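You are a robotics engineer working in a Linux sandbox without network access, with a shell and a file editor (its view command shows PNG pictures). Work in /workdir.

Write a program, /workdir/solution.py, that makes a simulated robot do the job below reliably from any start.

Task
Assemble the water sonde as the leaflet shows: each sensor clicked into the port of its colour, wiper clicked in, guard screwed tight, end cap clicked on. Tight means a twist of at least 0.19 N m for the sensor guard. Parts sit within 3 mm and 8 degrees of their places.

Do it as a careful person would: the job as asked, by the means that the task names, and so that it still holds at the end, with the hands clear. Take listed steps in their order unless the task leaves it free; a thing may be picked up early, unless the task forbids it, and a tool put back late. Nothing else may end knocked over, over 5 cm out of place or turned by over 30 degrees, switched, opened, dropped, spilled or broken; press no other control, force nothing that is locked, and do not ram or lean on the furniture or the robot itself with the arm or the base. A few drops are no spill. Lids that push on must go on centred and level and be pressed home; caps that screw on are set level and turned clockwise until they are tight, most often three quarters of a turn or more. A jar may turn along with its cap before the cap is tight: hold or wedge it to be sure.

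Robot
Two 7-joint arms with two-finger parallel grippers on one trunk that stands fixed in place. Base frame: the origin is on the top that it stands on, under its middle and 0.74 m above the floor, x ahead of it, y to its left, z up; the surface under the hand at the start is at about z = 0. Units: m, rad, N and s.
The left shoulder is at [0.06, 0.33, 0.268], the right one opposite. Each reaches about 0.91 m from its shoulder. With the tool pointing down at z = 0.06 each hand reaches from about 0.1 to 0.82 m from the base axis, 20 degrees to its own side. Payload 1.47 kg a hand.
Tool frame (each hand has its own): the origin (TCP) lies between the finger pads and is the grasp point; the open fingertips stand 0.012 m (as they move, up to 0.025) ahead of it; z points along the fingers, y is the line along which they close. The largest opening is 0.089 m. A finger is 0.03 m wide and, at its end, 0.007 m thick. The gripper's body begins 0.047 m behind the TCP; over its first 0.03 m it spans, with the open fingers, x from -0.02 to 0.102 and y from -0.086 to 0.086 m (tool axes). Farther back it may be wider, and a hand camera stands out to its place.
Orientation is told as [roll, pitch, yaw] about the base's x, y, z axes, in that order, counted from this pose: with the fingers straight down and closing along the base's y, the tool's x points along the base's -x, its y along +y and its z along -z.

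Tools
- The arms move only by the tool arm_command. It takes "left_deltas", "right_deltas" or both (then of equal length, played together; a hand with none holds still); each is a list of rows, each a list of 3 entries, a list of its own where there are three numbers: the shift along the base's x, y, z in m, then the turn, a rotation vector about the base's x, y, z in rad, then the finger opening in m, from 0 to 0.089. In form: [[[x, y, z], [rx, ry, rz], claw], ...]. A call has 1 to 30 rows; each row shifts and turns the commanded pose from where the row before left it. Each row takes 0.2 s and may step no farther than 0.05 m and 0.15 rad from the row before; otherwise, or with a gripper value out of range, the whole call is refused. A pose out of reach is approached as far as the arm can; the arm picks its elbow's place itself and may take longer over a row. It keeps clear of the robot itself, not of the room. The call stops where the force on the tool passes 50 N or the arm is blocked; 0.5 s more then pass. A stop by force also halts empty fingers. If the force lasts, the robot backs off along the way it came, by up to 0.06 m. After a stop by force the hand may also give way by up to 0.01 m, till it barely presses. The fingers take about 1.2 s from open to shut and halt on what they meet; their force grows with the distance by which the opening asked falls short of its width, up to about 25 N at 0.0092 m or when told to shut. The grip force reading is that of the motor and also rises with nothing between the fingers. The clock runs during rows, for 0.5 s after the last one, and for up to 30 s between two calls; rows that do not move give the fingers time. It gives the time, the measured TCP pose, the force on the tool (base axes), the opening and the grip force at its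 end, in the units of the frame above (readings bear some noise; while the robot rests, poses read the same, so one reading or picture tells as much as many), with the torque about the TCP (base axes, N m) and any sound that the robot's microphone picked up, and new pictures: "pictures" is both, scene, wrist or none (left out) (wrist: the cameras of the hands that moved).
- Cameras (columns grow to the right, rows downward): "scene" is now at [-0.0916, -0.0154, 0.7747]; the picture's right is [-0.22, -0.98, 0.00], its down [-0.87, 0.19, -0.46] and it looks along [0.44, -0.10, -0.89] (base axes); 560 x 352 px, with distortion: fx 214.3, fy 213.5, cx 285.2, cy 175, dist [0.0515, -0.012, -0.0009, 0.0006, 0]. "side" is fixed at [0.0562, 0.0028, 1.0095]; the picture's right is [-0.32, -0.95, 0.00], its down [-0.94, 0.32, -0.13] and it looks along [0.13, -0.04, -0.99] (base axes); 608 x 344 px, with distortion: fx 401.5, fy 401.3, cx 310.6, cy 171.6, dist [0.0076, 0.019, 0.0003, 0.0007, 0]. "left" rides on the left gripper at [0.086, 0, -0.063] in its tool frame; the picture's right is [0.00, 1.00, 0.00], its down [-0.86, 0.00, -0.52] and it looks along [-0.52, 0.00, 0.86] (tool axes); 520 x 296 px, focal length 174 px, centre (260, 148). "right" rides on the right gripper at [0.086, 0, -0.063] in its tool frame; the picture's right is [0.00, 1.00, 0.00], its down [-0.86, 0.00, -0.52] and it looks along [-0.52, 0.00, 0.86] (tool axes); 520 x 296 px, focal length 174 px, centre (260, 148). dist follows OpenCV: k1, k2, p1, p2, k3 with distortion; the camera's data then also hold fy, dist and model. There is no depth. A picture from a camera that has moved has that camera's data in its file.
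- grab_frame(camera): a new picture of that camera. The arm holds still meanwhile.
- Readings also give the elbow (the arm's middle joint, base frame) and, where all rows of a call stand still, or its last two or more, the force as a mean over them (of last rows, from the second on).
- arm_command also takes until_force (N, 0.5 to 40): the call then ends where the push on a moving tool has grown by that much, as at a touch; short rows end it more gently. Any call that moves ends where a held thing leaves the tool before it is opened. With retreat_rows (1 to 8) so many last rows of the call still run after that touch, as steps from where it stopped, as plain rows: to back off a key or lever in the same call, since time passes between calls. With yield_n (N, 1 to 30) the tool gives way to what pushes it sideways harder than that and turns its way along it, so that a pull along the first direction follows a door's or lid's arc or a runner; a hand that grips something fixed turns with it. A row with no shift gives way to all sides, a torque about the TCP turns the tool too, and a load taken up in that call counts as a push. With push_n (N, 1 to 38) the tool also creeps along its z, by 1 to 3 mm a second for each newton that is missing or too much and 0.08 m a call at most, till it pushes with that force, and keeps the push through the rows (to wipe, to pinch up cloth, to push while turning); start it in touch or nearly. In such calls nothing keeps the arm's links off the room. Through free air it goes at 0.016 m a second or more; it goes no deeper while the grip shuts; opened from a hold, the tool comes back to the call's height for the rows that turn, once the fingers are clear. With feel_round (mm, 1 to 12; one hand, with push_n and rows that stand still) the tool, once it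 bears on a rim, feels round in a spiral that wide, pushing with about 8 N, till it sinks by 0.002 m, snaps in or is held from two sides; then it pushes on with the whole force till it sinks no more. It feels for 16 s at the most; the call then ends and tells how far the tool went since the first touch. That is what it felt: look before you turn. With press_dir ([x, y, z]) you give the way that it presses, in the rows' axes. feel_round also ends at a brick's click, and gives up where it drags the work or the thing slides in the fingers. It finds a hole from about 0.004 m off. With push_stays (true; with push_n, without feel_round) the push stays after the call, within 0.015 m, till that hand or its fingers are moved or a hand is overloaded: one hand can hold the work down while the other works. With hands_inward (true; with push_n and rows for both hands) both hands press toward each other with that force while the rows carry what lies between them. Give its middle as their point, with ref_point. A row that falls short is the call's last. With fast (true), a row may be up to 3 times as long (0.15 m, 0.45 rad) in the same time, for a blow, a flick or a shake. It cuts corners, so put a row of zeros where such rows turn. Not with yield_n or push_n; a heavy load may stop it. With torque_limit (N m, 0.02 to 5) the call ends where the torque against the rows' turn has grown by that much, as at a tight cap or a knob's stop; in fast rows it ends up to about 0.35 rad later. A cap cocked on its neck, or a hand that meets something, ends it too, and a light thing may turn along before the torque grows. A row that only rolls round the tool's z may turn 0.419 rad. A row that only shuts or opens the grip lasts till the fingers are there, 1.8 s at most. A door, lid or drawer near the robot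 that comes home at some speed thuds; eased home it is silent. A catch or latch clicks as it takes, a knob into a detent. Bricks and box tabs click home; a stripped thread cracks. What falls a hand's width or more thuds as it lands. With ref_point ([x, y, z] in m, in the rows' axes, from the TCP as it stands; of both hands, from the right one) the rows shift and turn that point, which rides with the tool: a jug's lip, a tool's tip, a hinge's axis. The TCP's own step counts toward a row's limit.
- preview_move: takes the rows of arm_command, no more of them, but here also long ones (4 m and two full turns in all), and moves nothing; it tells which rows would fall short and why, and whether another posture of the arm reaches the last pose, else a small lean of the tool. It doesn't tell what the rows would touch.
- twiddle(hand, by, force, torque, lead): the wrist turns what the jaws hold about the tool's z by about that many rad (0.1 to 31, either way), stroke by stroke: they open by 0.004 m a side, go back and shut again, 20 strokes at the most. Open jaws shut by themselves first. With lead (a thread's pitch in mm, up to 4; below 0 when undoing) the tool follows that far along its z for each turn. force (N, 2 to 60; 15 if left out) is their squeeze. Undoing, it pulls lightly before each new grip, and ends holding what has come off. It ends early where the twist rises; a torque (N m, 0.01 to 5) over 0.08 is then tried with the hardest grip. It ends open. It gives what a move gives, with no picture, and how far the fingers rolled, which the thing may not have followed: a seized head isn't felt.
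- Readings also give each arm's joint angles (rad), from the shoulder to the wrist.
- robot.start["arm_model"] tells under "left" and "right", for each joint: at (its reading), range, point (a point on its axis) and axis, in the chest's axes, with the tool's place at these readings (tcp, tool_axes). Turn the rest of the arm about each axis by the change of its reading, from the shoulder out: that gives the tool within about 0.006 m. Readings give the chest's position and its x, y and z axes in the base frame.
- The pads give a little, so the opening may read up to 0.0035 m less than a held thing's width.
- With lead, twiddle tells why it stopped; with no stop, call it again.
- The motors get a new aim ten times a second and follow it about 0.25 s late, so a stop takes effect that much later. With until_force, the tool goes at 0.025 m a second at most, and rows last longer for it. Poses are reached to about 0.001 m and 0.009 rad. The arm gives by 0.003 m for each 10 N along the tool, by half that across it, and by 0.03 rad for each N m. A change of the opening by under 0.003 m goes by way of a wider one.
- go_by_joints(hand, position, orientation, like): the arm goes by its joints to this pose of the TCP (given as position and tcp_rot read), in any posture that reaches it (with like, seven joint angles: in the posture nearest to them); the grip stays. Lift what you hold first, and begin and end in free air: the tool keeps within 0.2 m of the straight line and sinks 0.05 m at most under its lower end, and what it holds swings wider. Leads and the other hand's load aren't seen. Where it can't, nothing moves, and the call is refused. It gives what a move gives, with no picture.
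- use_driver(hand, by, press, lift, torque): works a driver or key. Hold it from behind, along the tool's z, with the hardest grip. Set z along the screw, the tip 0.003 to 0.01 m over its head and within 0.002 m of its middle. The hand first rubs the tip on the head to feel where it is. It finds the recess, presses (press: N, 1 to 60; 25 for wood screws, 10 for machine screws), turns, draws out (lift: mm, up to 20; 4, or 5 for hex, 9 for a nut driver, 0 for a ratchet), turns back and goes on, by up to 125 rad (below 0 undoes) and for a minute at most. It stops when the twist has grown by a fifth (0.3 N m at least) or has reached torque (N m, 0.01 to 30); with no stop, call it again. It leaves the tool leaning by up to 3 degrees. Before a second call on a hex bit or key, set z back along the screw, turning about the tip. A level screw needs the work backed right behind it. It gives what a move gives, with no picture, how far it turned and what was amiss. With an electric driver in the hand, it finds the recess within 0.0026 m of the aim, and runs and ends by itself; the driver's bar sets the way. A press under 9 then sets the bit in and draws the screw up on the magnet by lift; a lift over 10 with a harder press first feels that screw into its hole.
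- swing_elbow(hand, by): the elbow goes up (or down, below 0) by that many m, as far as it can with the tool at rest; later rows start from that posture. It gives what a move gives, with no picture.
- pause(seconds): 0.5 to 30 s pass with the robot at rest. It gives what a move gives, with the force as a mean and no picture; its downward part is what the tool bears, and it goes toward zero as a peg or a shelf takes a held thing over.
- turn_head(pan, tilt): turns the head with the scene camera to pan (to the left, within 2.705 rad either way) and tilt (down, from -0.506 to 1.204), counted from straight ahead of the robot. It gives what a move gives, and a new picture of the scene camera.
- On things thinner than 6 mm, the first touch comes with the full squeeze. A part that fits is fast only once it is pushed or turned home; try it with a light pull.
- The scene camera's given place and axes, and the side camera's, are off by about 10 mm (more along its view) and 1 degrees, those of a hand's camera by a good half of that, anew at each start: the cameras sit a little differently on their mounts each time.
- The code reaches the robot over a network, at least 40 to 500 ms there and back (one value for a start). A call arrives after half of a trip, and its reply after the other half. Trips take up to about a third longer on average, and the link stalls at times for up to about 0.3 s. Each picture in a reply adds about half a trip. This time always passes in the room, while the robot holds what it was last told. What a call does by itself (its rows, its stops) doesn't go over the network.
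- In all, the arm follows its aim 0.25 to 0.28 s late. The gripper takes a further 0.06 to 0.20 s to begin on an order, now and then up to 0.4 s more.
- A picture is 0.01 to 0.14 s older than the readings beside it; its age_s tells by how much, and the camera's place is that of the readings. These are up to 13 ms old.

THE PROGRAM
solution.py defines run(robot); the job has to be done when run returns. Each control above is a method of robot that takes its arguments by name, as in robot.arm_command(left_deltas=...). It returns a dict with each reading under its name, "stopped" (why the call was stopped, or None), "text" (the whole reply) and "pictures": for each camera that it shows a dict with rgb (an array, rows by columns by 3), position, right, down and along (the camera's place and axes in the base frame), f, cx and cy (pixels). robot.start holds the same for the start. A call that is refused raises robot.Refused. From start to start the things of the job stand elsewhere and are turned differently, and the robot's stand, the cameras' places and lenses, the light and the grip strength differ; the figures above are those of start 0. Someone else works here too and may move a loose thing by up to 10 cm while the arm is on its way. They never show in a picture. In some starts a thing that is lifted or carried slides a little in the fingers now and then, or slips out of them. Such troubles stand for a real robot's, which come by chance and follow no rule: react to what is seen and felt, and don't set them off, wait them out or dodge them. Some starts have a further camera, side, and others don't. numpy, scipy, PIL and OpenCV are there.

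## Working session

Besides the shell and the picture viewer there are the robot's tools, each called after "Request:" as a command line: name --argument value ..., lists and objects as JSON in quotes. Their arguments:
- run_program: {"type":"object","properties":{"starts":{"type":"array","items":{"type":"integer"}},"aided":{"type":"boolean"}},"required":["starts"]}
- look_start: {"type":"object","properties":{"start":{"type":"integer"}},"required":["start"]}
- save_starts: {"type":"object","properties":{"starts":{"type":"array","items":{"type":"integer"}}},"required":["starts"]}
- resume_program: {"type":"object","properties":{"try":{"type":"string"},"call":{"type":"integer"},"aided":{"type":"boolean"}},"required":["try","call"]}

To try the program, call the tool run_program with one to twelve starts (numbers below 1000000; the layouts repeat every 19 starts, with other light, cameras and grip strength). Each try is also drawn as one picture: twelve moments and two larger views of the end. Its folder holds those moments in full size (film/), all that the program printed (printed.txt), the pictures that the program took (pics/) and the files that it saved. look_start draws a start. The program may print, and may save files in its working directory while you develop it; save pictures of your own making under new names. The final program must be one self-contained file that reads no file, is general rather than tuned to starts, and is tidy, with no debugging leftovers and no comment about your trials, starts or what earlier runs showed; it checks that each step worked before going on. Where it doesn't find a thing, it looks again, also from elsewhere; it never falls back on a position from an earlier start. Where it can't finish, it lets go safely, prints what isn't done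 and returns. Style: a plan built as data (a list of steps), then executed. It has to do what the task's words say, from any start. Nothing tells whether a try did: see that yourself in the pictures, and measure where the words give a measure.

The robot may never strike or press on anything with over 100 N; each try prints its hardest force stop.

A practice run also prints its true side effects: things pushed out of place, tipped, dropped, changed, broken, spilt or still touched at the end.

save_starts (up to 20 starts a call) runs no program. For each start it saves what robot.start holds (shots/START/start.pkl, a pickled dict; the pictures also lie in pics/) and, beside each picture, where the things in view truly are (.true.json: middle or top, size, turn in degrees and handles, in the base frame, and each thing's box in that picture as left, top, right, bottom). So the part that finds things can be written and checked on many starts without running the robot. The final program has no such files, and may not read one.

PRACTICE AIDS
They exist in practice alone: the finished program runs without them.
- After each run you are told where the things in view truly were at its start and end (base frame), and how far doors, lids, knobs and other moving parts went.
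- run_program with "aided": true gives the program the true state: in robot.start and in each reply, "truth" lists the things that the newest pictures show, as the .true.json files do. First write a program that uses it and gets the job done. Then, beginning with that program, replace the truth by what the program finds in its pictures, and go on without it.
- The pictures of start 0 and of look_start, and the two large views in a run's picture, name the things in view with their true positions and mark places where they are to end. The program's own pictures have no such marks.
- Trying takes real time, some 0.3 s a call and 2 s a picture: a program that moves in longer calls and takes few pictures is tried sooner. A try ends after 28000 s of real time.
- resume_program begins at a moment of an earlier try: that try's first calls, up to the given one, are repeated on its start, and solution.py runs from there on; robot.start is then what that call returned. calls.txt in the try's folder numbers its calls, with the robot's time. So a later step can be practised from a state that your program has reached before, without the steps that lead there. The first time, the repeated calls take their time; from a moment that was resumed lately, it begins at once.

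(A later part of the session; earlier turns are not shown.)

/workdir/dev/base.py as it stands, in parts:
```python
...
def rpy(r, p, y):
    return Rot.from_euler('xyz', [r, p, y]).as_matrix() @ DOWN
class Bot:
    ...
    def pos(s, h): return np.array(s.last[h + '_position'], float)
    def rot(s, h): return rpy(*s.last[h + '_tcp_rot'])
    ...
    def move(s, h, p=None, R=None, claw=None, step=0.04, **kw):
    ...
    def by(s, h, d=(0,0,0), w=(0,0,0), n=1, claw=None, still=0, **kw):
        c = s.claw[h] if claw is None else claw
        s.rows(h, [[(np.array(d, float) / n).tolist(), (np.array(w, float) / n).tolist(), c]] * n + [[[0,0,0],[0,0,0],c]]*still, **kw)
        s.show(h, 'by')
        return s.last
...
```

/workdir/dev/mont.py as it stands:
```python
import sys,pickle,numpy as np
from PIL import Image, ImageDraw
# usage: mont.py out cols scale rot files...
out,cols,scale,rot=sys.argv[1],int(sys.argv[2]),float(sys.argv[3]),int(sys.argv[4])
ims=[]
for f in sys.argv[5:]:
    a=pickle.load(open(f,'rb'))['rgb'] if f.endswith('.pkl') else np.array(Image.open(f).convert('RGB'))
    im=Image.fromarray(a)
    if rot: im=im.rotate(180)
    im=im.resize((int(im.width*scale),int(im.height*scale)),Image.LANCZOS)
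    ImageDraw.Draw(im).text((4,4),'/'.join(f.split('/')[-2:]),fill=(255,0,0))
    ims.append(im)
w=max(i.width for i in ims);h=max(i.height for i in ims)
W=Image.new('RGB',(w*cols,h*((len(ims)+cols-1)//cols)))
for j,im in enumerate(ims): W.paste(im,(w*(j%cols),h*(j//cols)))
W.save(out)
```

```bash
cd /workdir; R=runs/007_start5; head -46 $R/printed.txt | sed 's/ q \[[^]]*\]//; s/ right t / /' | cut -c1-290
```

```text
by 130.4 p [0.2521, 0.0048, 0.2026] r [-0.002, 0.002, 2.7] F [-0.7, 0.4, 0.3] M [-0.04, 0.01, -0.04] o 0.0585 25.0 [0.0024, -0.3188, 0.5607] stop  {}
by 131.7 p [0.2522, 0.0049, 0.2015] r [-0.002, 0.002, 2.7] F [-0.3, 0.3, 0.1] M [-0.01, 0.01, -0.01] o 0.0751 0.0 [0.0024, -0.3188, 0.5607] stop  {}
by 134.0 p [0.2526, 0.0045, 0.2016] r [0.005, 0.005, -0.579] F [-0.2, 0.2, 0.0] M [0.01, -0.04, 0.04] o 0.0751 0.1 [0.032, -0.3399, 0.565] stop  {}
by 136.1 p [0.252, 0.0049, 0.2017] r [0.005, 0.005, -0.583] F [0.3, -0.5, -0.2] M [-0.03, -0.01, 0.02] o 0.0592 24.7 [0.032, -0.3399, 0.565] stop  {}
by 139.2 p [0.2521, 0.0051, 0.2009] r [0.005, 0.005, 2.702] F [-0.8, -1.5, 3.4] M [-0.04, -0.01, 0.05] o 0.0592 24.7 [0.0059, -0.3193, 0.5597] stop  {}
by 140.5 p [0.2522, 0.0049, 0.1993] r [0.005, 0.003, 2.697] F [-0.4, -0.2, 0.3] M [-0.02, 0.02, 0.0] o 0.0749 0.1 [0.0059, -0.3193, 0.5597] stop  {}
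by 142.8 p [0.2525, 0.0047, 0.1993] r [0.005, 0.002, -0.579] F [-0.4, -0.3, 0.3] M [0.01, -0.03, 0.02] o 0.0749 0.1 [0.0323, -0.3393, 0.5618] stop  {}
by 145.0 p [0.2522, 0.0049, 0.1995] r [0.005, 0.002, -0.581] F [-0.1, -0.1, 0.0] M [0.01, 0.02, 0.01] o 0.0589 24.6 [0.0323, -0.3393, 0.5618] stop  {}
by 148.1 p [0.2518, 0.0051, 0.1986] r [0.005, 0.002, 2.696] F [-0.1, 0.0, 3.2] M [-0.02, 0.01, 0.01] o 0.0589 24.5 [0.0031, -0.3193, 0.5595] stop  {}
by 149.4 p [0.2519, 0.0049, 0.197] r [0.005, 0.002, 2.705] F [0.3, -1.4, -0.1] M [0.02, 0.01, -0.03] o 0.0743 0.0 [0.0031, -0.3193, 0.5595] stop  {}
by 151.7 p [0.2517, 0.0051, 0.1964] r [0.002, -0.002, -0.578] F [0.0, 0.3, -0.1] M [0.0, -0.02, 0.02] o 0.0743 0.1 [0.0354, -0.3345, 0.5639] stop  {}
by 153.8 p [0.2521, 0.0049, 0.1974] r [0.003, -0.001, -0.581] F [-0.4, 0.6, -0.2] M [0.0, 0.0, 0.01] o 0.0586 24.7 [0.0354, -0.3345, 0.5639] stop  {}
by 156.9 p [0.252, 0.0051, 0.1962] r [0.004, -0.002, 2.704] F [-0.4, -2.0, 4.5] M [-0.02, 0.02, 0.15] o 0.0586 24.8 [0.0044, -0.3173, 0.5612] stop  {}
by 158.6 p [0.2519, 0.0051, 0.1962] r [0.004, -0.002, 2.704] F [-1.4, -0.5, 0.0] M [-0.02, 0.03, 0.04] o 0.0753 0.1 [0.0044, -0.3173, 0.5612] stop  {}
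by 160.9 p [0.2519, 0.0045, 0.1943] r [0.004, 0.002, -0.574] F [-0.7, 0.0, 0.5] M [-0.01, -0.02, -0.02] o 0.0753 0.1 [0.0318, -0.3362, 0.5644] stop  {}
by 162.9 p [0.2522, 0.005, 0.1944] r [0.006, 0.002, -0.578] F [0.9, -0.2, -0.3] M [0.0, -0.03, 0.04] o 0.0594 24.6 [0.0318, -0.3362, 0.5644] stop  {}
by 164.0 p [0.2521, 0.0049, 0.1944] r [0.005, 0.002, -0.673] F [0.8, 0.0, 0.6] M [-0.02, -0.06, -0.17] o 0.0594 24.4 [0.0318, -0.3362, 0.5644] stop stopped in row 2 (right hand): the torque grew by the amount asked; the commanded pose is now the measured one {}
stopped in row 2 (right hand): the torque grew by the amount asked; the commanded pose is now the measured one [{'name': 'sensor guard', 'centre': [0.252, 0.005, 0.155], 'size': [0.059, 0.059, 0.118], 'yaw': -38.0, 'tilt': 0, 'foot_top_z': [0.096, 0.214]}, {'name': 'sonde body', 'centre': 
by 165.3 p [0.2521, 0.0049, 0.1944] r [0.005, 0.002, -0.691] F [-0.3, 0.0, 0.3] M [0.0, 0.02, 0.23] o 0.0594 24.4 [0.0307, -0.3359, 0.5621] stop  {}
by 166.6 p [0.2521, 0.0049, 0.1944] r [0.005, 0.002, -0.716] F [0.8, -0.6, 0.7] M [-0.01, -0.01, 0.24] o 0.0594 24.4 [0.0307, -0.3359, 0.5621] stop  {}
by 167.9 p [0.2521, 0.0049, 0.1944] r [0.005, 0.002, -0.749] F [0.4, -0.1, 0.3] M [0.01, 0.02, 0.26] o 0.0594 24.6 [0.034, -0.3363, 0.566] stop  {}
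by 169.2 p [0.2521, 0.0049, 0.1944] r [0.005, 0.002, -0.782] F [-0.2, -0.3, 0.6] M [0.0, -0.02, 0.23] o 0.0594 24.4 [0.034, -0.3363, 0.566] stop  {}
by 170.5 p [0.2521, 0.0049, 0.1944] r [0.005, 0.002, -0.81] F [0.1, -0.2, -0.5] M [-0.01, -0.03, 0.28] o 0.0594 25.0 [0.0313, -0.3348, 0.5616] stop  {}
by 171.8 p [0.2521, 0.0049, 0.1944] r [0.005, 0.002, -0.84] F [-0.8, -0.2, -0.4] M [0.04, 0.03, 0.31] o 0.0594 24.0 [0.0313, -0.3348, 0.5616] stop  {}
by 173.1 p [0.2521, 0.0049, 0.1943] r [0.005, 0.002, -0.869] F [-0.4, -0.6, -0.5] M [-0.02, -0.03, 0.37] o 0.0594 24.6 [0.0313, -0.3348, 0.5616] stop  {}
by 174.5 p [0.2521, 0.0049, 0.1943] r [0.005, 0.002, -0.895] F [-0.4, 0.8, -0.3] M [0.01, -0.01, 0.32] o 0.0594 24.8 [0.0313, -0.3348, 0.5616] stop  {}
by 175.9 p [0.2521, 0.0049, 0.1943] r [0.005, 0.002, -0.923] F [-0.5, 0.4, -0.3] M [0.01, -0.03, 0.25] o 0.0594 24.2 [0.0313, -0.3348, 0.5616] stop  {}
by 177.2 p [0.2516, 0.0051, 0.1943] r [0.004, 0.002, -0.956] F [-0.1, 0.2, 0.6] M [-0.03, -0.01, 0.37] o 0.0594 24.4 [0.0293, -0.3346, 0.5637] stop  {}
by 178.5 p [0.2513, 0.0056, 0.1944] r [0.004, 0.002, -0.983] F [-2.0, 2.5, -0.2] M [-0.02, 0.01, 0.43] o 0.0594 24.5 [0.0293, -0.3346, 0.5637] stop  {}
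by 179.8 p [0.2519, 0.0049, 0.1944] r [0.002, 0.002, -1.019] F [-2.7, 1.6, 0.2] M [-0.01, 0.05, 0.22] o 0.0589 24.5 [0.0293, -0.3346, 0.5637] stop  {}
by 181.1 p [0.2519, 0.0048, 0.1943] r [0.002, 0.002, -1.028] F [1.0, -0.1, 0.4] M [-0.01, 0.0, -0.01] o 0.0803 0.0 [0.0301, -0.3352, 0.5624] stop  {}
by 182.4 p [0.2516, 0.0038, 0.2939] r [0.004, 0.003, -1.03] F [-0.1, -1.1, 0.3] M [0.01, 0.0, -0.02] o 0.0803 0.1 [0.0128, -0.3493, 0.5607] stop  {}
[{'name': 'sensor guard', 'centre': [0.252, 0.005, 0.155], 'size': [0.059, 0.059, 0.118], 'yaw': -54.0, 'tilt': 0, 'foot_top_z': [0.096, 0.214]}, {'name': 'sonde body', 'centre': [0.252, 0.005, 0.059], 'size': [0.14, 0.14, 0.098], 'yaw': -90.0, 'tilt': 0, 'foot_top_z': [0.01, 0.108]}]
move 187.4 p [0.2728, -0.2802, 0.3007] r [-0.002, -0.002, -3.138] F [0.2, -0.3, -0.3] M [0.01, 0.0, -0.01] o 0.0402 0.0 [-0.1444, -0.3354, 0.4854] stop  {}
move 189.3 p [0.272, -0.2839, 0.0795] r [0.0, 0.0, -3.14] F [-0.5, -0.7, -0.5] M [0.02, -0.05, -0.03] o 0.0402 0.0 [-0.0912, -0.3365, 0.5257] stop  {}
by 192.0 p [0.2721, -0.2838, 0.0455] r [0.0, 0.004, -3.139] F [0.1, -0.5, 1.7] M [-0.04, 0.04, -0.02] o 0.0402 0.1 [-0.0441, -0.3333, 0.5456] stop stopped in row 4 (right hand): the force on the tool changed by as much as was asked; the commanded pose now l {}
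by 193.7 p [0.2726, -0.285, 0.0486] r [0.0, 0.004, -3.139] F [0.1, -0.4, 0.5] M [0.01, 0.02, -0.01] o 0.0402 0.1 [-0.0486, -0.3294, 0.5447] stop  {}
by 195.5 p [0.2726, -0.2849, 0.0487] r [0.0, 0.005, -3.139] F [1.1, 1.6, 1.0] M [0.03, -0.02, 0.03] o 0.0221 25.0 [-0.0486, -0.3294, 0.5447] stop  {}
by 197.4 p [0.2717, -0.2838, 0.2874] r [0.0, 0.004, -3.139] F [0.5, 0.2, -0.4] M [-0.01, 0.01, -0.02] o 0.0221 25.1 [-0.1473, -0.3388, 0.4807] stop  {}
move 200.5 p [0.2532, 0.0027, 0.2805] r [0.003, 0.0, -3.14] F [0.6, 0.8, -0.5] M [0.0, 0.01, -0.01] o 0.0221 25.1 [-0.0442, -0.3044, 0.5443] stop  {}
move 202.2 p [0.2526, 0.0063, 0.2785] r [0.003, 0.0, -3.14] F [-0.7, 0.5, -0.5] M [-0.01, 0.03, -0.02] o 0.0221 25.0 [-0.0414, -0.3014, 0.5454] stop  {}
move 203.1 p [0.2521, 0.0054, 0.2784] r [-0.007, 0.0, 3.135] F [-0.1, 0.5, 0.5] M [-0.02, 0.02, -0.02] o 0.0221 24.6 [-0.0463, -0.3031, 0.5473] stop  {}
move 204.2 p [0.2527, 0.0049, 0.2588] r [0.003, 0.0, -3.14] F [-0.2, 0.3, 0.3] M [0.02, 0.0, 0.02] o 0.0221 25.0 [-0.0408, -0.2988, 0.5483] stop  {}
by 205.8 p [0.2528, 0.005, 0.2474] r [0.002, 0.0, -3.14] F [-0.3, -0.3, 1.2] M [0.03, -0.02, -0.01] o 0.0221 24.6 [-0.0438, -0.3018, 0.5473] stop stopped in row 4 (right hand): the force on the tool changed by as much as was asked; the commanded pose now l {}
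by 207.1 p [0.2529, 0.0051, 0.2474] r [0.002, 0.002, -3.14] F [-0.6, 0.1, 2.6] M [0.03, -0.05, 0.01] o 0.0221 25.4 [-0.0438, -0.3018, 0.5473] stop  {}
by 208.4 p [0.2531, 0.0053, 0.2473] r [0.002, 0.002, -3.14] F [-0.2, -0.2, 4.7] M [0.02, 0.01, 0.05] o 0.0221 24.7 [-0.0438, -0.3018, 0.5473] stop  {}
```

```bash
cd /workdir
cat dev/base.py > solution.py; cat >> solution.py <<'EOF'

class B2(Bot):
    held=None; prev=None; tag=''
    def show(s,h,tag=''):
        l=s.last
        T={t['name']:t for t in l['truth']}
        s.T.update(T)
        extra={k: v for k, v in l.items() if not k.startswith(('left_', 'right_', 'chest', 'head')) and k not in ('t', 'text', 'stopped', 'pictures', 'truth', 'arm_model') and 'allow' not in k and 'as was asked' not in str(v) and v!='snap'}
        if extra: print(l['t'],s.tag,str(extra)[:250])
        cur={}
        for n,t in T.items():
            c=np.array(t['centre']); y=t['yaw']
            if s.held and n==s.held[1]:
                c=s.rot(s.held[0]).T@(c-s.pos(s.held[0])); y=y-np.degrees(l[s.held[0]+'_tcp_rot'][2]); n=n+' (held)'
            cur[n]=(c,y,t['tilt'])
            if s.prev and n in s.prev:
                p=s.prev[n]
                if np.linalg.norm(p[0]-c)>0.002 or abs(p[2]-t['tilt'])>1.5:
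                    print(l['t'],s.tag,'CHANGE',n,np.round(p[0],4),round(p[1]),p[2],'->',np.round(c,4),round(y),t['tilt'],'| tcp',l[h+'_position'],l[h+'_opening'],t['centre'])
        s.prev=cur
def fine(b,h,p,R):
    for i in range(2):
        b.move(h,p,R)
        if np.linalg.norm(b.pos(h)-p)<0.0012: break
def run(robot):
    b = B2(robot)
    L='left'; Rr='right'
    b.T=T = {t['name']: t for t in robot.start['truth']}
    body = np.array([*T['sonde body']['centre'][:2], 0.108])
    for h,y in ((Rr,-0.33),(L,0.33)):
        try: b.last=robot.go_by_joints(hand=h,position=[0.35,y,0.31],orientation=[0,0,3.14],like=[0,-0.6,0,2.3,0,1.4,0]); b.show(h)
        except robot.Refused as e: print('refused',e)
    for name,dy,top,port,yaw in [('salinity sensor',0.119,0.082,(-1,-1),1.571),('acidity sensor',0.271,0.088,(-1,1),1.571),('turbidity sensor',0.157,0.094,(1,1),1.571),('oxygen sensor',0.233,0.100,(1,-1),1.571),('wiper',0.195,0.121,(0,0),1.571)]:
        b.tag=name+' approach'
        R=rpy(0,0,yaw)
        s=np.array([body[0],body[1]+dy,top+0.008])
        b.move(L,[s[0],s[1],0.29],R,claw=0.026)
        fine(b,L,s+[0,0,0.02],R)
        b.by(L,[0,0,-0.02])
        b.held=(L,name)
        b.by(L,claw=0.0); b.tag=name+' lift'
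        off=b.pos(L)-[s[0],s[1],0.015]; off[0]=0
        b.by(L,[0,0,0.02],n=2)
        b.by(L,[0,0,0.16],n=4); b.tag=name+' carry'
        if name=='turbidity sensor':
            R=rpy(0,0,3.1416); off=Rot.from_rotvec([0,0,1.571]).apply(off)
        t=body+[0.0116*port[0],0.0116*port[1],0.003]+off
        fine(b,L,t+[0,0,0.085],R)
        if b.last['left_opening']<0.005: b.held=None; continue
        fine(b,L,t,R); b.tag=name+' insert'
        r=b.by(L,[0,0,-0.02],n=5,until_force=10)
        if r.get('heard')!='snap': print('NO SNAP',name,b.pos(L)-t)
        b.held=None; b.tag=name+' release'
        b.by(L,claw=0.022)
        b.by(L,[0,0,0.06],n=3)
    print('grip',r['left_grip_force'])
    b.move(L,[0.35,0.33,0.31],rpy(0,0,3.1416))
    b.tag='guard approach'
    R=rpy(0,0,3.1416)
    for dz in (0.2,0.1,0.04,0):
        g=np.array([*T['sensor guard']['centre'][:2],0.128-0.015])
        fine(b,Rr,g+[0,0,dz],R)
    b.held=(Rr,'sensor guard')
    b.by(Rr,claw=0.0); b.tag='guard lift'
    off=b.pos(Rr)-[g[0],g[1],0.010]; off[1]=0
    b.by(Rr,[0,0,0.21],n=6); b.tag='guard carry'
    t=body+off
    fine(b,Rr,t+[0,0,0.105],R); b.tag='guard lower'
    if b.last['right_opening']>0.05:
        r=b.by(Rr,[0,0,-0.125],n=10,until_force=5)
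        print('guard',b.pos(Rr)-t)
        b.by(Rr,w=[0,0,-1],n=4,push_n=4,torque_limit=0.25)
    b.held=None
    b.by(Rr,claw=0.08); b.move(Rr,[body[0],body[1],0.31]); b.tag='cap approach'
    for dz in (0.25,0.1,0.04,0):
        c=np.array([*T['end cap']['centre'][:2],0.048])
        b.move(Rr,c+[0,0,dz],R,claw=0.04)
    b.held=(Rr,'end cap')
    b.by(Rr,claw=0); b.tag='cap lift'
    off=b.pos(Rr)-[c[0],c[1],0.010]; off[1]=0
    b.by(Rr,[0,0,0.24],n=6); b.tag='cap carry'
    t=np.array([body[0],body[1],0.22])+off
    fine(b,Rr,t+[0,0,0.02],R)
    fine(b,Rr,t,R); b.tag='cap insert'
    r=b.by(Rr,[0,0,-0.025],n=4,until_force=22)
    print('cap',r.get('heard'))
    b.held=None
    b.by(Rr,claw=0.04)
    b.by(Rr,[0,0,0.05],n=2)
EOF
```

```text
(no output)
```

Request:
run_program --starts '[1,2,6,13,15,16,17,18]' --aided true

```text
start 1: the program ran to its end; ended at 130 s after 91 calls; force stops 0; side effects: none; picture: runs/008_start1/film.png
truly, at the start (base frame, m): oxygen sensor middle [0.302, 0.288, 0.058], turned -90.0 degrees; turbidity sensor middle [0.302, 0.212, 0.055], turned -90.0 degrees; acidity sensor middle [0.302, 0.326, 0.052], turned -90.0 degrees; salinity sensor middle [0.302, 0.174, 0.049], turned -90.0 degrees; wiper middle [0.302, 0.243, 0.068], turned -90.0 degrees; sensor guard middle [0.257, -0.113, 0.069], turned 91.0 degrees; end cap middle [0.4, -0.126, 0.024], turned -51.0 degrees; sonde leaflet middle [0.632, 0.044, 0.133], turned -91.0 degrees; sonde body middle [0.302, 0.055, 0.059], turned -90.0 degrees; sonde kit board middle [0.357, 0.055, 0.013], turned -90.0 degrees
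truly, at the end (base frame, m): oxygen sensor middle [0.314, 0.043, 0.14], turned -90.0 degrees; turbidity sensor middle [0.314, 0.067, 0.137], turned 0.0 degrees; acidity sensor middle [0.29, 0.067, 0.134], turned -90.0 degrees; salinity sensor middle [0.29, 0.043, 0.131], turned -106.0 degrees; wiper middle [0.302, 0.048, 0.15], turned -90.0 degrees; sensor guard middle [0.3, -0.168, 0.069], turned 84.0 degrees; end cap middle [0.303, 0.056, 0.217], turned -49.0 degrees; sonde body middle [0.302, 0.055, 0.059], turned -90.0 degrees; sonde kit board middle [0.357, 0.055, 0.013], turned -90.0 degrees; sonde leaflet middle [0.632, 0.044, 0.133], turned -91.0 degrees
grip 22.8
99.6 guard approach CHANGE sensor guard [ 0.257 -0.113  0.069] 91 0 -> [ 0.318 -0.167  0.07 ] 90 0 | tcp [0.2581, -0.113, 0.1529] 0.0889 [0.318, -0.167, 0.07]
100.8 guard approach CHANGE sensor guard [ 0.318 -0.167  0.07 ] 90 0 -> [ 0.328 -0.16   0.076] 92 20 | tcp [0.3204, -0.1659, 0.1209] 0.0817 [0.328, -0.16, 0.076]
108.2 guard lift {'stopped in row 3 (right hand)': 'the held thing left the tool; the commanded pose is now the measured one'}
108.2 guard lift CHANGE sensor guard (held) [ 0.0078 -0.0026  0.0405] 270 20 -> [-0.0142  0.001   0.091 ] 264 1 | tcp [0.3154, -0.1672, 0.16] 0.0437 [0.301, -0.167, 0.069]
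110.2 guard carry CHANGE sensor guard (held) [-0.0142  0.001   0.091 ] 264 1 -> [-0.0011  0.2205  0.2476] -96 0 | tcp [0.3026, 0.054, 0.3153] 0.0 [0.3, -0.168, 0.069]
111.0 guard carry CHANGE sensor guard (held) [-0.0011  0.2205  0.2476] -96 0 -> [-0.0063  0.223   0.2503] 264 0 | tcp [0.304, 0.0555, 0.3189] 0.0 [0.3, -0.168, 0.069]
cap None

start 2: the program ran to its end; ended at 173 s after 100 calls; force stops 0; side effects: none; picture: runs/008_start2/film.png
truly, at the start (base frame, m): oxygen sensor middle [0.302, 0.238, 0.058], turned -90.0 degrees; turbidity sensor middle [0.302, 0.162, 0.055], turned -90.0 degrees; acidity sensor middle [0.302, 0.276, 0.052], turned -90.0 degrees; salinity sensor middle [0.302, 0.124, 0.049], turned -90.0 degrees; wiper middle [0.302, 0.193, 0.068], turned -90.0 degrees; sensor guard middle [0.332, -0.123, 0.069], turned 36.0 degrees; end cap middle [0.259, -0.273, 0.024], turned 121.0 degrees; sonde leaflet middle [0.627, 0.005, 0.133], turned -90.0 degrees; sonde body middle [0.302, 0.005, 0.059], turned -90.0 degrees; sonde kit board middle [0.357, 0.005, 0.013], turned -90.0 degrees
truly, at the end (base frame, m): oxygen sensor middle [0.314, -0.007, 0.14], turned -90.0 degrees; turbidity sensor middle [0.314, 0.017, 0.137], turned 0.0 degrees; acidity sensor middle [0.29, 0.017, 0.135], turned -92.0 degrees; salinity sensor middle [0.29, -0.007, 0.131], turned -90.0 degrees; wiper middle [0.3, -0.002, 0.15], turned -105.0 degrees; sensor guard middle [0.302, 0.005, 0.159], turned -25.0 degrees; end cap middle [0.302, 0.005, 0.226], turned 121.0 degrees; sonde body middle [0.302, 0.005, 0.059], turned -90.0 degrees; sonde kit board middle [0.357, 0.005, 0.013], turned -90.0 degrees; sonde leaflet middle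 [0.627, 0.005, 0.133], turned -90.0 degrees
50.9 acidity sensor insert CHANGE acidity sensor (held) [-0.0002  0.0002  0.0437] -180 0 -> [-0.0014  0.0004  0.0437] -180 2 | tcp [0.2912, 0.0138, 0.1877] 0.014 [0.291, 0.015, 0.144]
NO SNAP acidity sensor [ 0.0008 -0.0021 -0.0041]
grip 27.6
guard [ 0.0012 -0.0027  0.0005]
cap snap

start 6: the program ran to its end; ended at 142 s after 86 calls; force stops 0; side effects: none; picture: runs/008_start6/film.png
truly, at the start (base frame, m): oxygen sensor middle [0.302, 0.238, 0.058], turned -90.0 degrees; turbidity sensor middle [0.302, 0.162, 0.055], turned -90.0 degrees; acidity sensor middle [0.302, 0.276, 0.052], turned -90.0 degrees; salinity sensor middle [0.302, 0.124, 0.049], turned -90.0 degrees; wiper middle [0.302, 0.193, 0.068], turned -90.0 degrees; sensor guard middle [0.225, -0.138, 0.069], turned 50.0 degrees; end cap middle [0.36, -0.166, 0.024], turned -96.0 degrees; sonde leaflet middle [0.632, 0.018, 0.133], turned -90.0 degrees; sonde body middle [0.302, 0.005, 0.059], turned -90.0 degrees; sonde kit board middle [0.357, 0.005, 0.013], turned -90.0 degrees
truly, at the end (base frame, m): oxygen sensor middle [0.314, -0.007, 0.14], turned -90.0 degrees; turbidity sensor middle [0.314, 0.017, 0.137], turned 0.0 degrees; acidity sensor middle [0.29, 0.017, 0.134], turned -106.0 degrees; salinity sensor middle [0.29, -0.007, 0.131], turned -105.0 degrees; wiper middle [0.302, -0.002, 0.15], turned -88.0 degrees; sensor guard middle [0.226, -0.14, 0.069], turned 57.0 degrees; end cap middle [0.304, 0.006, 0.217], turned -96.0 degrees; sonde body middle [0.302, 0.005, 0.059], turned -90.0 degrees; sonde kit board middle [0.357, 0.005, 0.013], turned -90.0 degrees; sonde leaflet middle [0.632, 0.018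, 0.133], turned -90.0 degrees
NO SNAP wiper [-1.0e-04 -6.0e-04 -3.9e-03]
grip 26.6
120.6 guard lift {'stopped in row 6 (right hand)': 'the held thing left the tool; the commanded pose is now the measured one'}
120.6 guard lift CHANGE sensor guard (held) [ 0.0007 -0.0001  0.0448] -130 0 -> [0.0016 0.003  0.2546] -123 0 | tcp [0.2239, -0.1375, 0.3236] 0.0002 [0.226, -0.14, 0.069]
122.4 guard carry CHANGE sensor guard (held) [0.0016 0.003  0.2546] -123 0 -> [-0.0738  0.145   0.2476] 237 0 | tcp [0.3002, 0.005, 0.3165] 0.0002 [0.226, -0.14, 0.069]
cap snap

start 13: the program ran to its end; ended at 177 s after 98 calls; force stops 0; side effects: none; picture: runs/008_start13/film.png
truly, at the start (base frame, m): oxygen sensor middle [0.302, 0.238, 0.058], turned -90.0 degrees; turbidity sensor middle [0.302, 0.162, 0.055], turned -90.0 degrees; acidity sensor middle [0.302, 0.276, 0.052], turned -90.0 degrees; salinity sensor middle [0.302, 0.124, 0.049], turned -90.0 degrees; wiper middle [0.302, 0.193, 0.068], turned -90.0 degrees; sensor guard middle [0.346, -0.137, 0.069], turned -8.0 degrees; end cap middle [0.337, -0.251, 0.024], turned -21.0 degrees; sonde leaflet middle [0.627, 0.005, 0.133], turned -90.0 degrees; sonde body middle [0.302, 0.005, 0.059], turned -90.0 degrees; sonde kit board middle [0.357, 0.005, 0.013], turned -90.0 degrees
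truly, at the end (base frame, m): oxygen sensor middle [0.314, -0.007, 0.14], turned -90.0 degrees; turbidity sensor middle [0.314, 0.017, 0.137], turned 0.0 degrees; acidity sensor middle [0.29, 0.017, 0.134], turned -90.0 degrees; salinity sensor middle [0.29, -0.007, 0.131], turned -90.0 degrees; wiper middle [0.302, -0.002, 0.15], turned -90.0 degrees; sensor guard middle [0.302, 0.005, 0.159], turned -67.0 degrees; end cap middle [0.302, 0.005, 0.226], turned -20.0 degrees; sonde body middle [0.302, 0.005, 0.059], turned -90.0 degrees; sonde kit board middle [0.357, 0.005, 0.013], turned -90.0 degrees; sonde leaflet middle [0.627, 0.005, 0.133], turned -90.0 degrees
grip 28.1
guard [ 0.0009 -0.0022 -0.0002]
cap snap

start 15: the program ran to its end; ended at 163 s after 91 calls; force stops 0; side effects: none; picture: runs/008_start15/film.png
truly, at the start (base frame, m): oxygen sensor middle [0.302, 0.238, 0.058], turned -90.0 degrees; turbidity sensor middle [0.302, 0.162, 0.055], turned -90.0 degrees; acidity sensor middle [0.302, 0.276, 0.052], turned -90.0 degrees; salinity sensor middle [0.302, 0.124, 0.049], turned -90.0 degrees; wiper middle [0.302, 0.193, 0.068], turned -90.0 degrees; sensor guard middle [0.393, -0.243, 0.069], turned 137.0 degrees; end cap middle [0.267, -0.211, 0.024], turned 120.0 degrees; sonde leaflet middle [0.627, 0.005, 0.133], turned -90.0 degrees; sonde body middle [0.302, 0.005, 0.059], turned -90.0 degrees; sonde kit board middle [0.357, 0.005, 0.013], turned -90.0 degrees
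truly, at the end (base frame, m): oxygen sensor middle [0.314, -0.007, 0.14], turned -90.0 degrees; turbidity sensor middle [0.314, 0.017, 0.137], turned 0.0 degrees; acidity sensor middle [0.29, 0.017, 0.134], turned -89.0 degrees; salinity sensor middle [0.29, -0.007, 0.131], turned -90.0 degrees; wiper middle [0.302, -0.002, 0.15], turned -90.0 degrees; sensor guard middle [0.302, 0.005, 0.159], turned 79.0 degrees; end cap middle [0.344, -0.219, 0.024], turned 127.0 degrees; sonde body middle [0.302, 0.005, 0.059], turned -90.0 degrees; sonde kit board middle [0.357, 0.005, 0.013], turned -90.0 degrees; sonde leaflet middle [0.627, 0.005, 0.133], turned -90.0 degrees
grip 27.8
guard [-0.0004 -0.0001 -0.0079]
148.4 cap approach CHANGE end cap [ 0.267 -0.211  0.024] 120 0 -> [ 0.344 -0.219  0.024] 127 0 | tcp [0.2671, -0.2113, 0.0481] 0.0396 [0.344, -0.219, 0.024]
152.1 cap lift CHANGE end cap (held) [0.0772 0.0076 0.0241] -53 0 -> [0.0779 0.0088 0.2636] -53 0 | tcp [0.2651, -0.2111, 0.2873] 0.0 [0.344, -0.219, 0.024]
154.8 cap carry CHANGE end cap (held) [0.0779 0.0088 0.2636] -53 0 -> [0.0413 0.2226 0.2551] -53 0 | tcp [0.304, 0.0048, 0.2783] 0.0 [0.344, -0.219, 0.024]
156.6 cap carry CHANGE end cap (held) [0.0413 0.2226 0.2551] -53 0 -> [0.0415 0.2249 0.2548] 307 0 | tcp [0.3015, 0.0064, 0.2782] 0.0 [0.344, -0.219, 0.024]
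157.6 cap carry CHANGE end cap (held) [0.0415 0.2249 0.2548] 307 0 -> [0.044  0.2257 0.2326] -53 0 | tcp [0.3011, 0.0051, 0.2583] 0.0 [0.344, -0.219, 0.024]
159.4 cap insert CHANGE end cap (held) [0.044  0.2257 0.2326] -53 0 -> [0.0432 0.2249 0.2085] -53 0 | tcp [0.3018, 0.0049, 0.2338] 0.0 [0.344, -0.219, 0.024]
cap None

start 16: the program ran to its end; ended at 144 s after 98 calls; force stops 0; side effects: none; picture: runs/008_start16/film.png
truly, at the start (base frame, m): oxygen sensor middle [0.252, 0.288, 0.058], turned -90.0 degrees; turbidity sensor middle [0.252, 0.212, 0.055], turned -90.0 degrees; acidity sensor middle [0.252, 0.326, 0.052], turned -90.0 degrees; salinity sensor middle [0.252, 0.174, 0.049], turned -90.0 degrees; wiper middle [0.252, 0.243, 0.068], turned -90.0 degrees; sensor guard middle [0.293, -0.235, 0.069], turned -78.0 degrees; end cap middle [0.34, -0.092, 0.024], turned -56.0 degrees; sonde leaflet middle [0.577, 0.055, 0.133], turned -90.0 degrees; sonde kit board middle [0.307, 0.055, 0.013], turned -90.0 degrees; sonde body middle [0.252, 0.055, 0.059], turned -90.0 degrees; tube carrier middle [0.529, -0.06, 0.758], turned -90.0 degrees
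truly, at the end (base frame, m): oxygen sensor middle [0.264, 0.043, 0.14], turned -90.0 degrees; turbidity sensor middle [0.264, 0.067, 0.137], turned 0.0 degrees; acidity sensor middle [0.24, 0.067, 0.134], turned -90.0 degrees; salinity sensor middle [0.24, 0.043, 0.131], turned -90.0 degrees; wiper middle [0.252, 0.048, 0.15], turned -90.0 degrees; sensor guard middle [0.252, 0.055, 0.159], turned -137.0 degrees; end cap middle [0.252, 0.055, 0.226], turned -56.0 degrees; sonde body middle [0.252, 0.055, 0.059], turned -90.0 degrees; sonde kit board middle [0.307, 0.055, 0.013], turned -90.0 degrees; sonde leaflet middle [0.577, 0.055, 0.133], turned -90.0 degrees
grip 28.2
guard [ 0.0005  0.0035 -0.0004]
cap snap

start 17: the program ran to its end; ended at 157 s after 95 calls; force stops 0; side effects: none; picture: runs/008_start17/film.png
truly, at the start (base frame, m): oxygen sensor middle [0.252, 0.288, 0.058], turned -90.0 degrees; turbidity sensor middle [0.252, 0.212, 0.055], turned -90.0 degrees; acidity sensor middle [0.252, 0.326, 0.052], turned -90.0 degrees; salinity sensor middle [0.252, 0.174, 0.049], turned -90.0 degrees; wiper middle [0.252, 0.243, 0.068], turned -90.0 degrees; sensor guard middle [0.326, -0.074, 0.069], turned -102.0 degrees; end cap middle [0.21, -0.15, 0.024], turned -103.0 degrees; sonde leaflet middle [0.578, 0.08, 0.133], turned -91.0 degrees; sonde body middle [0.252, 0.055, 0.059], turned -90.0 degrees; sonde kit board middle [0.307, 0.055, 0.013], turned -90.0 degrees
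truly, at the end (base frame, m): oxygen sensor middle [0.264, 0.043, 0.14], turned -90.0 degrees; turbidity sensor middle [0.264, 0.067, 0.137], turned 0.0 degrees; acidity sensor middle [0.24, 0.067, 0.134], turned -90.0 degrees; salinity sensor middle [0.24, 0.043, 0.131], turned -90.0 degrees; wiper middle [0.252, 0.048, 0.15], turned -90.0 degrees; sensor guard middle [0.252, 0.055, 0.159], turned -159.0 degrees; end cap middle [0.252, 0.055, 0.226], turned -103.0 degrees; sonde body middle [0.252, 0.055, 0.059], turned -90.0 degrees; sonde kit board middle [0.307, 0.055, 0.013], turned -90.0 degrees; sonde leaflet middle [0.578, 0.08, 0.133], turned -91.0 degrees
grip 27.4
guard [ 0.0004  0.0001 -0.0078]
cap snap

start 18: the program ran to its end; ended at 173 s after 102 calls; force stops 0; side effects: none; picture: runs/008_start18/film.png
truly, at the start (base frame, m): oxygen sensor middle [0.302, 0.338, 0.058], turned -90.0 degrees; turbidity sensor middle [0.302, 0.262, 0.055], turned -90.0 degrees; acidity sensor middle [0.302, 0.376, 0.052], turned -90.0 degrees; salinity sensor middle [0.302, 0.224, 0.049], turned -90.0 degrees; wiper middle [0.302, 0.293, 0.068], turned -90.0 degrees; sensor guard middle [0.39, -0.063, 0.069], turned 135.0 degrees; end cap middle [0.218, -0.139, 0.024], turned 160.0 degrees; sonde leaflet middle [0.631, 0.113, 0.133], turned -91.0 degrees; sonde body middle [0.302, 0.105, 0.059], turned -90.0 degrees; sonde kit board middle [0.357, 0.105, 0.013], turned -90.0 degrees
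truly, at the end (base frame, m): oxygen sensor middle [0.314, 0.093, 0.14], turned -81.0 degrees; turbidity sensor middle [0.314, 0.117, 0.137], turned 0.0 degrees; acidity sensor middle [0.29, 0.117, 0.134], turned -90.0 degrees; salinity sensor middle [0.29, 0.093, 0.131], turned -76.0 degrees; wiper middle [0.302, 0.098, 0.15], turned -90.0 degrees; sensor guard middle [0.302, 0.105, 0.159], turned 77.0 degrees; end cap middle [0.302, 0.105, 0.226], turned 160.0 degrees; sonde body middle [0.302, 0.105, 0.059], turned -90.0 degrees; sonde kit board middle [0.357, 0.105, 0.013], turned -90.0 degrees; sonde leaflet middle [0.631, 0.113, 0.133], turned -91.0 degrees
grip 28.5
guard [ 0.0001  0.0002 -0.008 ]
cap snap
```

```bash
cd /workdir
mkdir -p src; cat > src/a_geometry.py <<'EOF'
"""Assembles the water sonde: four sensors, the wiper, the guard and the end cap.

Every part is found with the hand cameras, which are first calibrated on the coloured
ports of the sonde body.  Lengths are in metres, angles in radians, forces in newtons.
"""
import itertools
import math
from dataclasses import dataclass

import cv2
import numpy as np
from scipy import ndimage
from scipy.optimize import least_squares
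from scipy.spatial.transform import Rotation

# ---------------------------------------------------------------------------- geometry

X, Y, Z = np.eye(3)
ZERO = np.zeros(3)
FINGERS_DOWN = np.diag([-1.0, 1.0, -1.0])
norm = np.linalg.norm


def unit(v):
    return v / np.maximum(norm(v, axis=-1, keepdims=True), 1e-12)


def turn(rotvec):
    return cv2.Rodrigues(np.asarray(rotvec, float))[0]


def rotvec_of(matrix):
    return Rotation.from_matrix(matrix).as_rotvec()


def angle_between(a, b):
    return math.atan2(norm(np.cross(a, b)), np.dot(a, b))


def swing(a, b):
    """The shortest rotation that takes direction a to direction b."""
    normal = np.cross(a, b)
    if norm(normal) < 1e-9:
        normal = np.cross(a, X if abs(a[0]) < 0.9 else Y)
    return turn(unit(normal) * angle_between(a, b))


def wrapped(angle):
    return (angle + math.pi) % (2 * math.pi) - math.pi


def heading(angles):
    """Level unit vectors at these angles."""
    return np.stack([np.cos(angles), np.sin(angles), np.zeros_like(angles)], -1)


def round_the_clock(count):
    return np.arange(count) * 2 * math.pi / count


class Pose:
    """A rigid frame with origin p whose axes are the columns of R."""

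    def __init__(self, p=ZERO, R=np.eye(3)):
        self.p, self.R = np.array(p, float), np.array(R, float)

    def __matmul__(self, other):
        return Pose(self.p + self.R @ other.p, self.R @ other.R)

    @property
    def axis(self):
        return self.R[:, 2]

    def inverse(self):
        return Pose(-self.R.T @ self.p, self.R.T)

    def to_world(self, points):
        return np.asarray(points) @ self.R.T + self.p

    def to_local(self, points):
        return (np.asarray(points) - self.p) @ self.R

    def shifted(self, shift):
        return Pose(self.p + shift, self.R)

    def turned(self, rotvec, centre):
        R = turn(rotvec)
        return Pose(centre + R @ (self.p - centre), R @ self.R)

    def toward(self, other, share):
        return Pose(self.p + share * (other.p - self.p),
                    turn(share * rotvec_of(other.R @ self.R.T)) @ self.R)

    def gap(self, other):
        """Distance and angle to another pose."""
        return norm(other.p - self.p), norm(rotvec_of(other.R @ self.R.T))


def pointing_down(yaw, lean=0.0, roll=0.0):
    """Tool axes for downward fingers, leant about the closing line and rolled across it."""
    return turn(yaw * Z) @ FINGERS_DOWN @ turn(lean * Y) @ turn(roll * X)


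class Chain:
    """Kinematics of one arm."""

    MARGINS = np.array([0.3, 0.08, 0.0, 0.05, 0.3, 0.08, 0.7])
    FREE = [0, 1, 3, 4, 5, 6]

    def __init__(self, start, side):
        model = start["arm_model"][side]
        chest = Pose(start["chest position"], np.array(start["chest axes"]).T)
        self.at = np.array(model["at"])
        self.low, self.high = np.array(model["range"]).T
        self.points = chest.to_world(model["point"])
        self.axes = unit(np.array(model["axis"]) @ chest.R.T)
        self.tool = chest @ Pose(model["tcp"], np.array(model["tool_axes"]).T)
        self.shoulder = self.points[0]

    def forward(self, joints):
        """The tool's pose, and a point and the axis of each joint."""
        frame, points, axes = Pose(), [], []
        for point, axis, change in zip(self.points, self.axes, joints - self.at):
            points.append(frame.to_world(point))
            axes.append(frame.R @ axis)
            frame = frame.turned(axes[-1] * change, points[-1])
        return frame @ self.tool, np.array(points), np.array(axes)

    def solve(self, pose):
        """Joint angles for this tool pose with the elbow up, or None if out of easy reach."""
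        reach = pose.p - 0.25 * pose.axis - self.shoulder
        bearing = math.atan2(reach[1], reach[0])
        joints = np.array([bearing * self.axes[0, 2], -0.3, 0.0, 2.3, 0.0, 1.1, 0.0])
        first, _, axes = self.forward(joints)
        twist = rotvec_of(swing(pose.axis, first.axis) @ pose.R @ first.R.T)
        joints[6] = twist @ axes[6]
        for _ in range(40):
            tool, points, axes = self.forward(joints)
            error = np.r_[pose.p - tool.p, 0.3 * rotvec_of(pose.R @ tool.R.T)]
            if norm(error) < 2e-4:
                joints[6] = wrapped(joints[6])
                inside = (joints > self.low + self.MARGINS) & (joints < self.high - self.MARGINS)
                return joints if inside.all() else None
            slopes = np.hstack([np.cross(axes, tool.p - points), 0.3 * axes])[self.FREE]
            step = np.linalg.solve(slopes @ slopes.T + 1e-5 * np.eye(6), slopes @ error)
            joints[self.FREE] += step * min(1.0, 0.35 / abs(step).max())
        return None
EOF
cat > dev/t1.py <<'EOF'
exec(open('src/a_geometry.py').read())
import pickle,time
np.set_printoptions(precision=2,suppress=True,linewidth=200)
s=pickle.load(open('shots/5/start.pkl','rb'))
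C={h:Chain(s,h) for h in('left','right')}
print(C['right'].forward(np.array([0.091, -0.452, 0.836, 2.269, 0.353, 1.21, 0.742]))[0].p.round(4).tolist(),[0.2532, 0.0054, 0.2472])
print(C['left'].forward(np.array([-0.443, -1.068, 1.241, 2.358, 0.995, 1.429, 1.868]))[0].p.round(4).tolist(),[0.2405, -0.0073, 0.1712])
t=time.time()
for z in (0.035,0.05,0.1,0.2,0.3):
  for lean in (-1.2,-0.8,-0.4,0,0.2,0.4,0.8):
    ok=[r for r in np.arange(0.10,0.8,0.01) if C['right'].solve(Pose([0.06+r,-0.33,z],pointing_down(np.pi,lean))) is not None]
    print(f'z{z} lean{lean}: {ok[0]:.2f}-{ok[-1]:.2f} ({len(ok)})',end=' | ')
  print()
print(time.time()-t, pointing_down(np.pi,0.4)[:,2])
EOF
python3 dev/t1.py
```

```text
[0.2525, 0.0055, 0.2469] [0.2532, 0.0054, 0.2472]
[0.2401, -0.0075, 0.171] [0.2405, -0.0073, 0.1712]
z0.035 lean-1.2: 0.10-0.44 (35) | z0.035 lean-0.8: 0.10-0.52 (43) | z0.035 lean-0.4: 0.13-0.62 (50) | z0.035 lean0: 0.23-0.72 (50) | z0.035 lean0.2: 0.28-0.77 (50) | z0.035 lean0.4: 0.32-0.79 (48) | z0.035 lean0.8: 0.33-0.79 (47) | 
z0.05 lean-1.2: 0.10-0.44 (35) | z0.05 lean-0.8: 0.10-0.52 (43) | z0.05 lean-0.4: 0.12-0.62 (51) | z0.05 lean0: 0.23-0.72 (50) | z0.05 lean0.2: 0.28-0.77 (50) | z0.05 lean0.4: 0.32-0.79 (48) | z0.05 lean0.8: 0.34-0.79 (46) | 
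z0.1 lean-1.2: 0.10-0.44 (35) | z0.1 lean-0.8: 0.10-0.52 (43) | z0.1 lean-0.4: 0.10-0.61 (52) | z0.1 lean0: 0.21-0.72 (52) | z0.1 lean0.2: 0.26-0.76 (51) | z0.1 lean0.4: 0.32-0.79 (48) | z0.1 lean0.8: 0.37-0.79 (43) | 
z0.2 lean-1.2: 0.10-0.43 (34) | z0.2 lean-0.8: 0.10-0.50 (41) | z0.2 lean-0.4: 0.10-0.59 (50) | z0.2 lean0: 0.10-0.69 (60) | z0.2 lean0.2: 0.11-0.75 (65) | z0.2 lean0.4: 0.24-0.79 (56) | z0.2 lean0.8: 0.37-0.79 (43) | 
z0.3 lean-1.2: 0.10-0.41 (32) | z0.3 lean-0.8: 0.10-0.47 (38) | z0.3 lean-0.4: 0.10-0.55 (46) | z0.3 lean0: 0.10-0.66 (57) | z0.3 lean0.2: 0.10-0.71 (62) | z0.3 lean0.4: 0.10-0.77 (68) | z0.3 lean0.8: 0.23-0.79 (57) | 
14.686200618743896 [ 0.39 -0.   -0.92]
```

```bash
cd /workdir; cat > dev/collect.py <<'EOF'

import pickle
class H:
    def __init__(s,robot,st,side):
        s.r=robot; s.st=st; s.side=side; s.chain=Chain(robot.start,side); s.claw=0.089; s.aim=s.pose
    @property
    def pose(s):
        l=s.st['last']; return Pose(l[s.side+'_position'],Rotation.from_euler('xyz',l[s.side+'_tcp_rot']).as_matrix()@FINGERS_DOWN)
    def play(s,poses,**kw):
        rows=[]
        for p in poses:
            d,a=s.aim.gap(p); n=max(1,math.ceil(d/0.045),math.ceil(a/0.14))
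            rows+=[[((p.p-s.aim.p)/n).tolist(),(rotvec_of(p.R@s.aim.R.T)/n).tolist(),s.claw]]*n; s.aim=p
        rows.append([[0,0,0],[0,0,0],s.claw])
        for i in range(0,len(rows),30):
            l=s.st['last']=s.r.arm_command(**{s.side+'_deltas':rows[i:i+30]},**kw)
            ex=[f'{k}:{v}' for k,v in l.items() if 'reach' in k or 'stopped ' in k or k=='heard']
            if ex: print(ex)
        e=s.pose.p-s.aim.p
        s.st['log'].append((s.side,s.aim.p,e,rotvec_of(s.pose.R@s.aim.R.T),l[s.side+'_joint angles'],l[s.side+'_elbow']))
        if norm(e)>0.004: print('off',e); s.aim=s.pose
    def joints(s,p):
        q=s.chain.solve(p)
        s.st['last']=s.r.go_by_joints(hand=s.side,position=p.p.tolist(),orientation=Rotation.from_matrix(p.R@FINGERS_DOWN).as_euler('xyz').tolist(),like=q.tolist()); s.aim=p
    def travel(s,t,h=0.2):
        a=s.aim.shifted(Z*max(0,h-s.aim.p[2])); b=t.shifted(Z*max(0,h-t.p[2]))
        qa,qb=s.chain.solve(a),s.chain.solve(b)
        if qa is None or qb is None or s.chain.solve(t) is None: return False
        n=max(1,math.ceil(abs(qa-qb).max()/0.13))
        mid=[]
        for k in range(1,n):
            p=s.chain.forward(qa+(qb-qa)*k/n)[0]; p.p[2]=a.p[2]+(b.p[2]-a.p[2])*k/n; mid.append(p)
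        s.play([a]+mid+[b,t]); return True
    def view(s,target,yaw,lean=0,roll=0,at=(0.04,0,0.05)):
        R=pointing_down(yaw,lean,roll); return Pose(np.array(target)-R@np.array(at),R)
def run(robot):
    st={'last':robot.start,'log':[]}; shots={}
    T={t['name']:t for t in robot.start['truth']}
    L,R=H(robot,st,'left'),H(robot,st,'right')
    def shot(cam,name):
        r=robot.grab_frame(camera=cam); p=dict(r['pictures'][cam]); T.update({t['name']:t for t in r['truth']})
        p.update(cam=cam,truth=dict(T),state={k:v for k,v in st['last'].items() if k.startswith(('left_','right_'))}); shots[name]=p
    pi=math.pi
    park=lambda h:Pose([0.36,0.40 if h is L else -0.40,0.30],pointing_down(pi))
    for h in sorted((L,R),key=lambda h:-abs(h.pose.p[1])): h.joints(park(h))
    shot('scene','scene')
    for h,y in((L,0.2),(R,-0.2)):
        h.travel(Pose([0.36,y,0.30],pointing_down(pi))); shot(h.side,'survey_'+h.side); h.travel(park(h))
    body=np.array([*T['sonde body']['centre'][:2],0.108])
    for h in (L,R):
        az=math.atan2(*(body-h.chain.shoulder)[1::-1])+pi
        for i,(yaw,lean,roll,at) in enumerate([(0,0,0,(0.02,0,0.12)),(-1.6,0,0,(0.06,0.0,0.055)),(-0.8,0,0.35,(0.03,-0.05,0.065)),(0,-0.45,0,(0.075,0,0.07)),(0,0.3,0,(-0.02,0,0.06)),(0.8,0,-0.35,(0.03,0.05,0.065)),(1.6,0,0,(0.06,0,0.055))]):
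            if h.travel(h.view(body,az+yaw,lean,roll,at),0.16): shot(h.side,f'cal_{h.side}{i}')
        if h is L:
            for i,(yaw,dy,at) in enumerate([(pi,0.195,(0.0,0,0.09)),(pi-0.9,0.195,(0.0,0,0.09)),(pi+0.9,0.195,(0.0,0,0.09)),(pi/2,0.157,(0,0,0.08))]):
                if h.travel(h.view([body[0],body[1]+dy,0.07],yaw,at=at)): shot(h.side,f'rack{i}')
        for n,key,dz in(('sensor guard','guard',0.10),('end cap','cap',0.13),('end cap','capnear',0.06)):
            c=np.array(T[n]['centre'])
            if (c[1]>0.1)!=(h is L): continue
            az=math.atan2(*(c-h.chain.shoulder)[1::-1])+pi
            for i,yaw in enumerate((-0.9,0,0.9)):
                for lean in (0,-0.3,-0.5):
                    c=np.array(T[n]['centre'])
                    if key=='capnear' and norm(c[:2]-T['sensor guard']['centre'][:2])<0.135: continue
                    if h.travel(h.view(c,az+yaw,lean,at=(0.01,0,dz))): shot(h.side,f'{key}{i}'); break
        h.travel(park(h))
    if EXTRA:
        for i,(pan,tilt) in enumerate([(0,0.2),(-1.2,0.6),(1.2,0.6)]):
            robot.turn_head(pan=pan,tilt=tilt); shot('scene',f'room{i}')
        L.claw=0.02
        L.travel(Pose([0.30,0.0,0.26],pointing_down(pi-0.785)))
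        print(R.travel(R.view([0.30,0,0.26],pi-0.785,0.8,at=(-0.03,0,0.065)))); shot('right','grip0')
        L.travel(Pose([0.30,0.0,0.26],pointing_down(pi-0.785-pi/2))); shot('right','grip1')
        R.travel(park(R)); L.travel(park(L))
        print(R.travel(Pose([0.25,-0.2,0.2],pointing_down(pi*0.75,0.3)))); shot('right','trunk')
    pickle.dump((shots,st['log']),open('shots.pkl','wb'))
EOF
(cat src/a_geometry.py dev/collect.py; echo EXTRA=True) > solution.py
```

```text
(no output)
```

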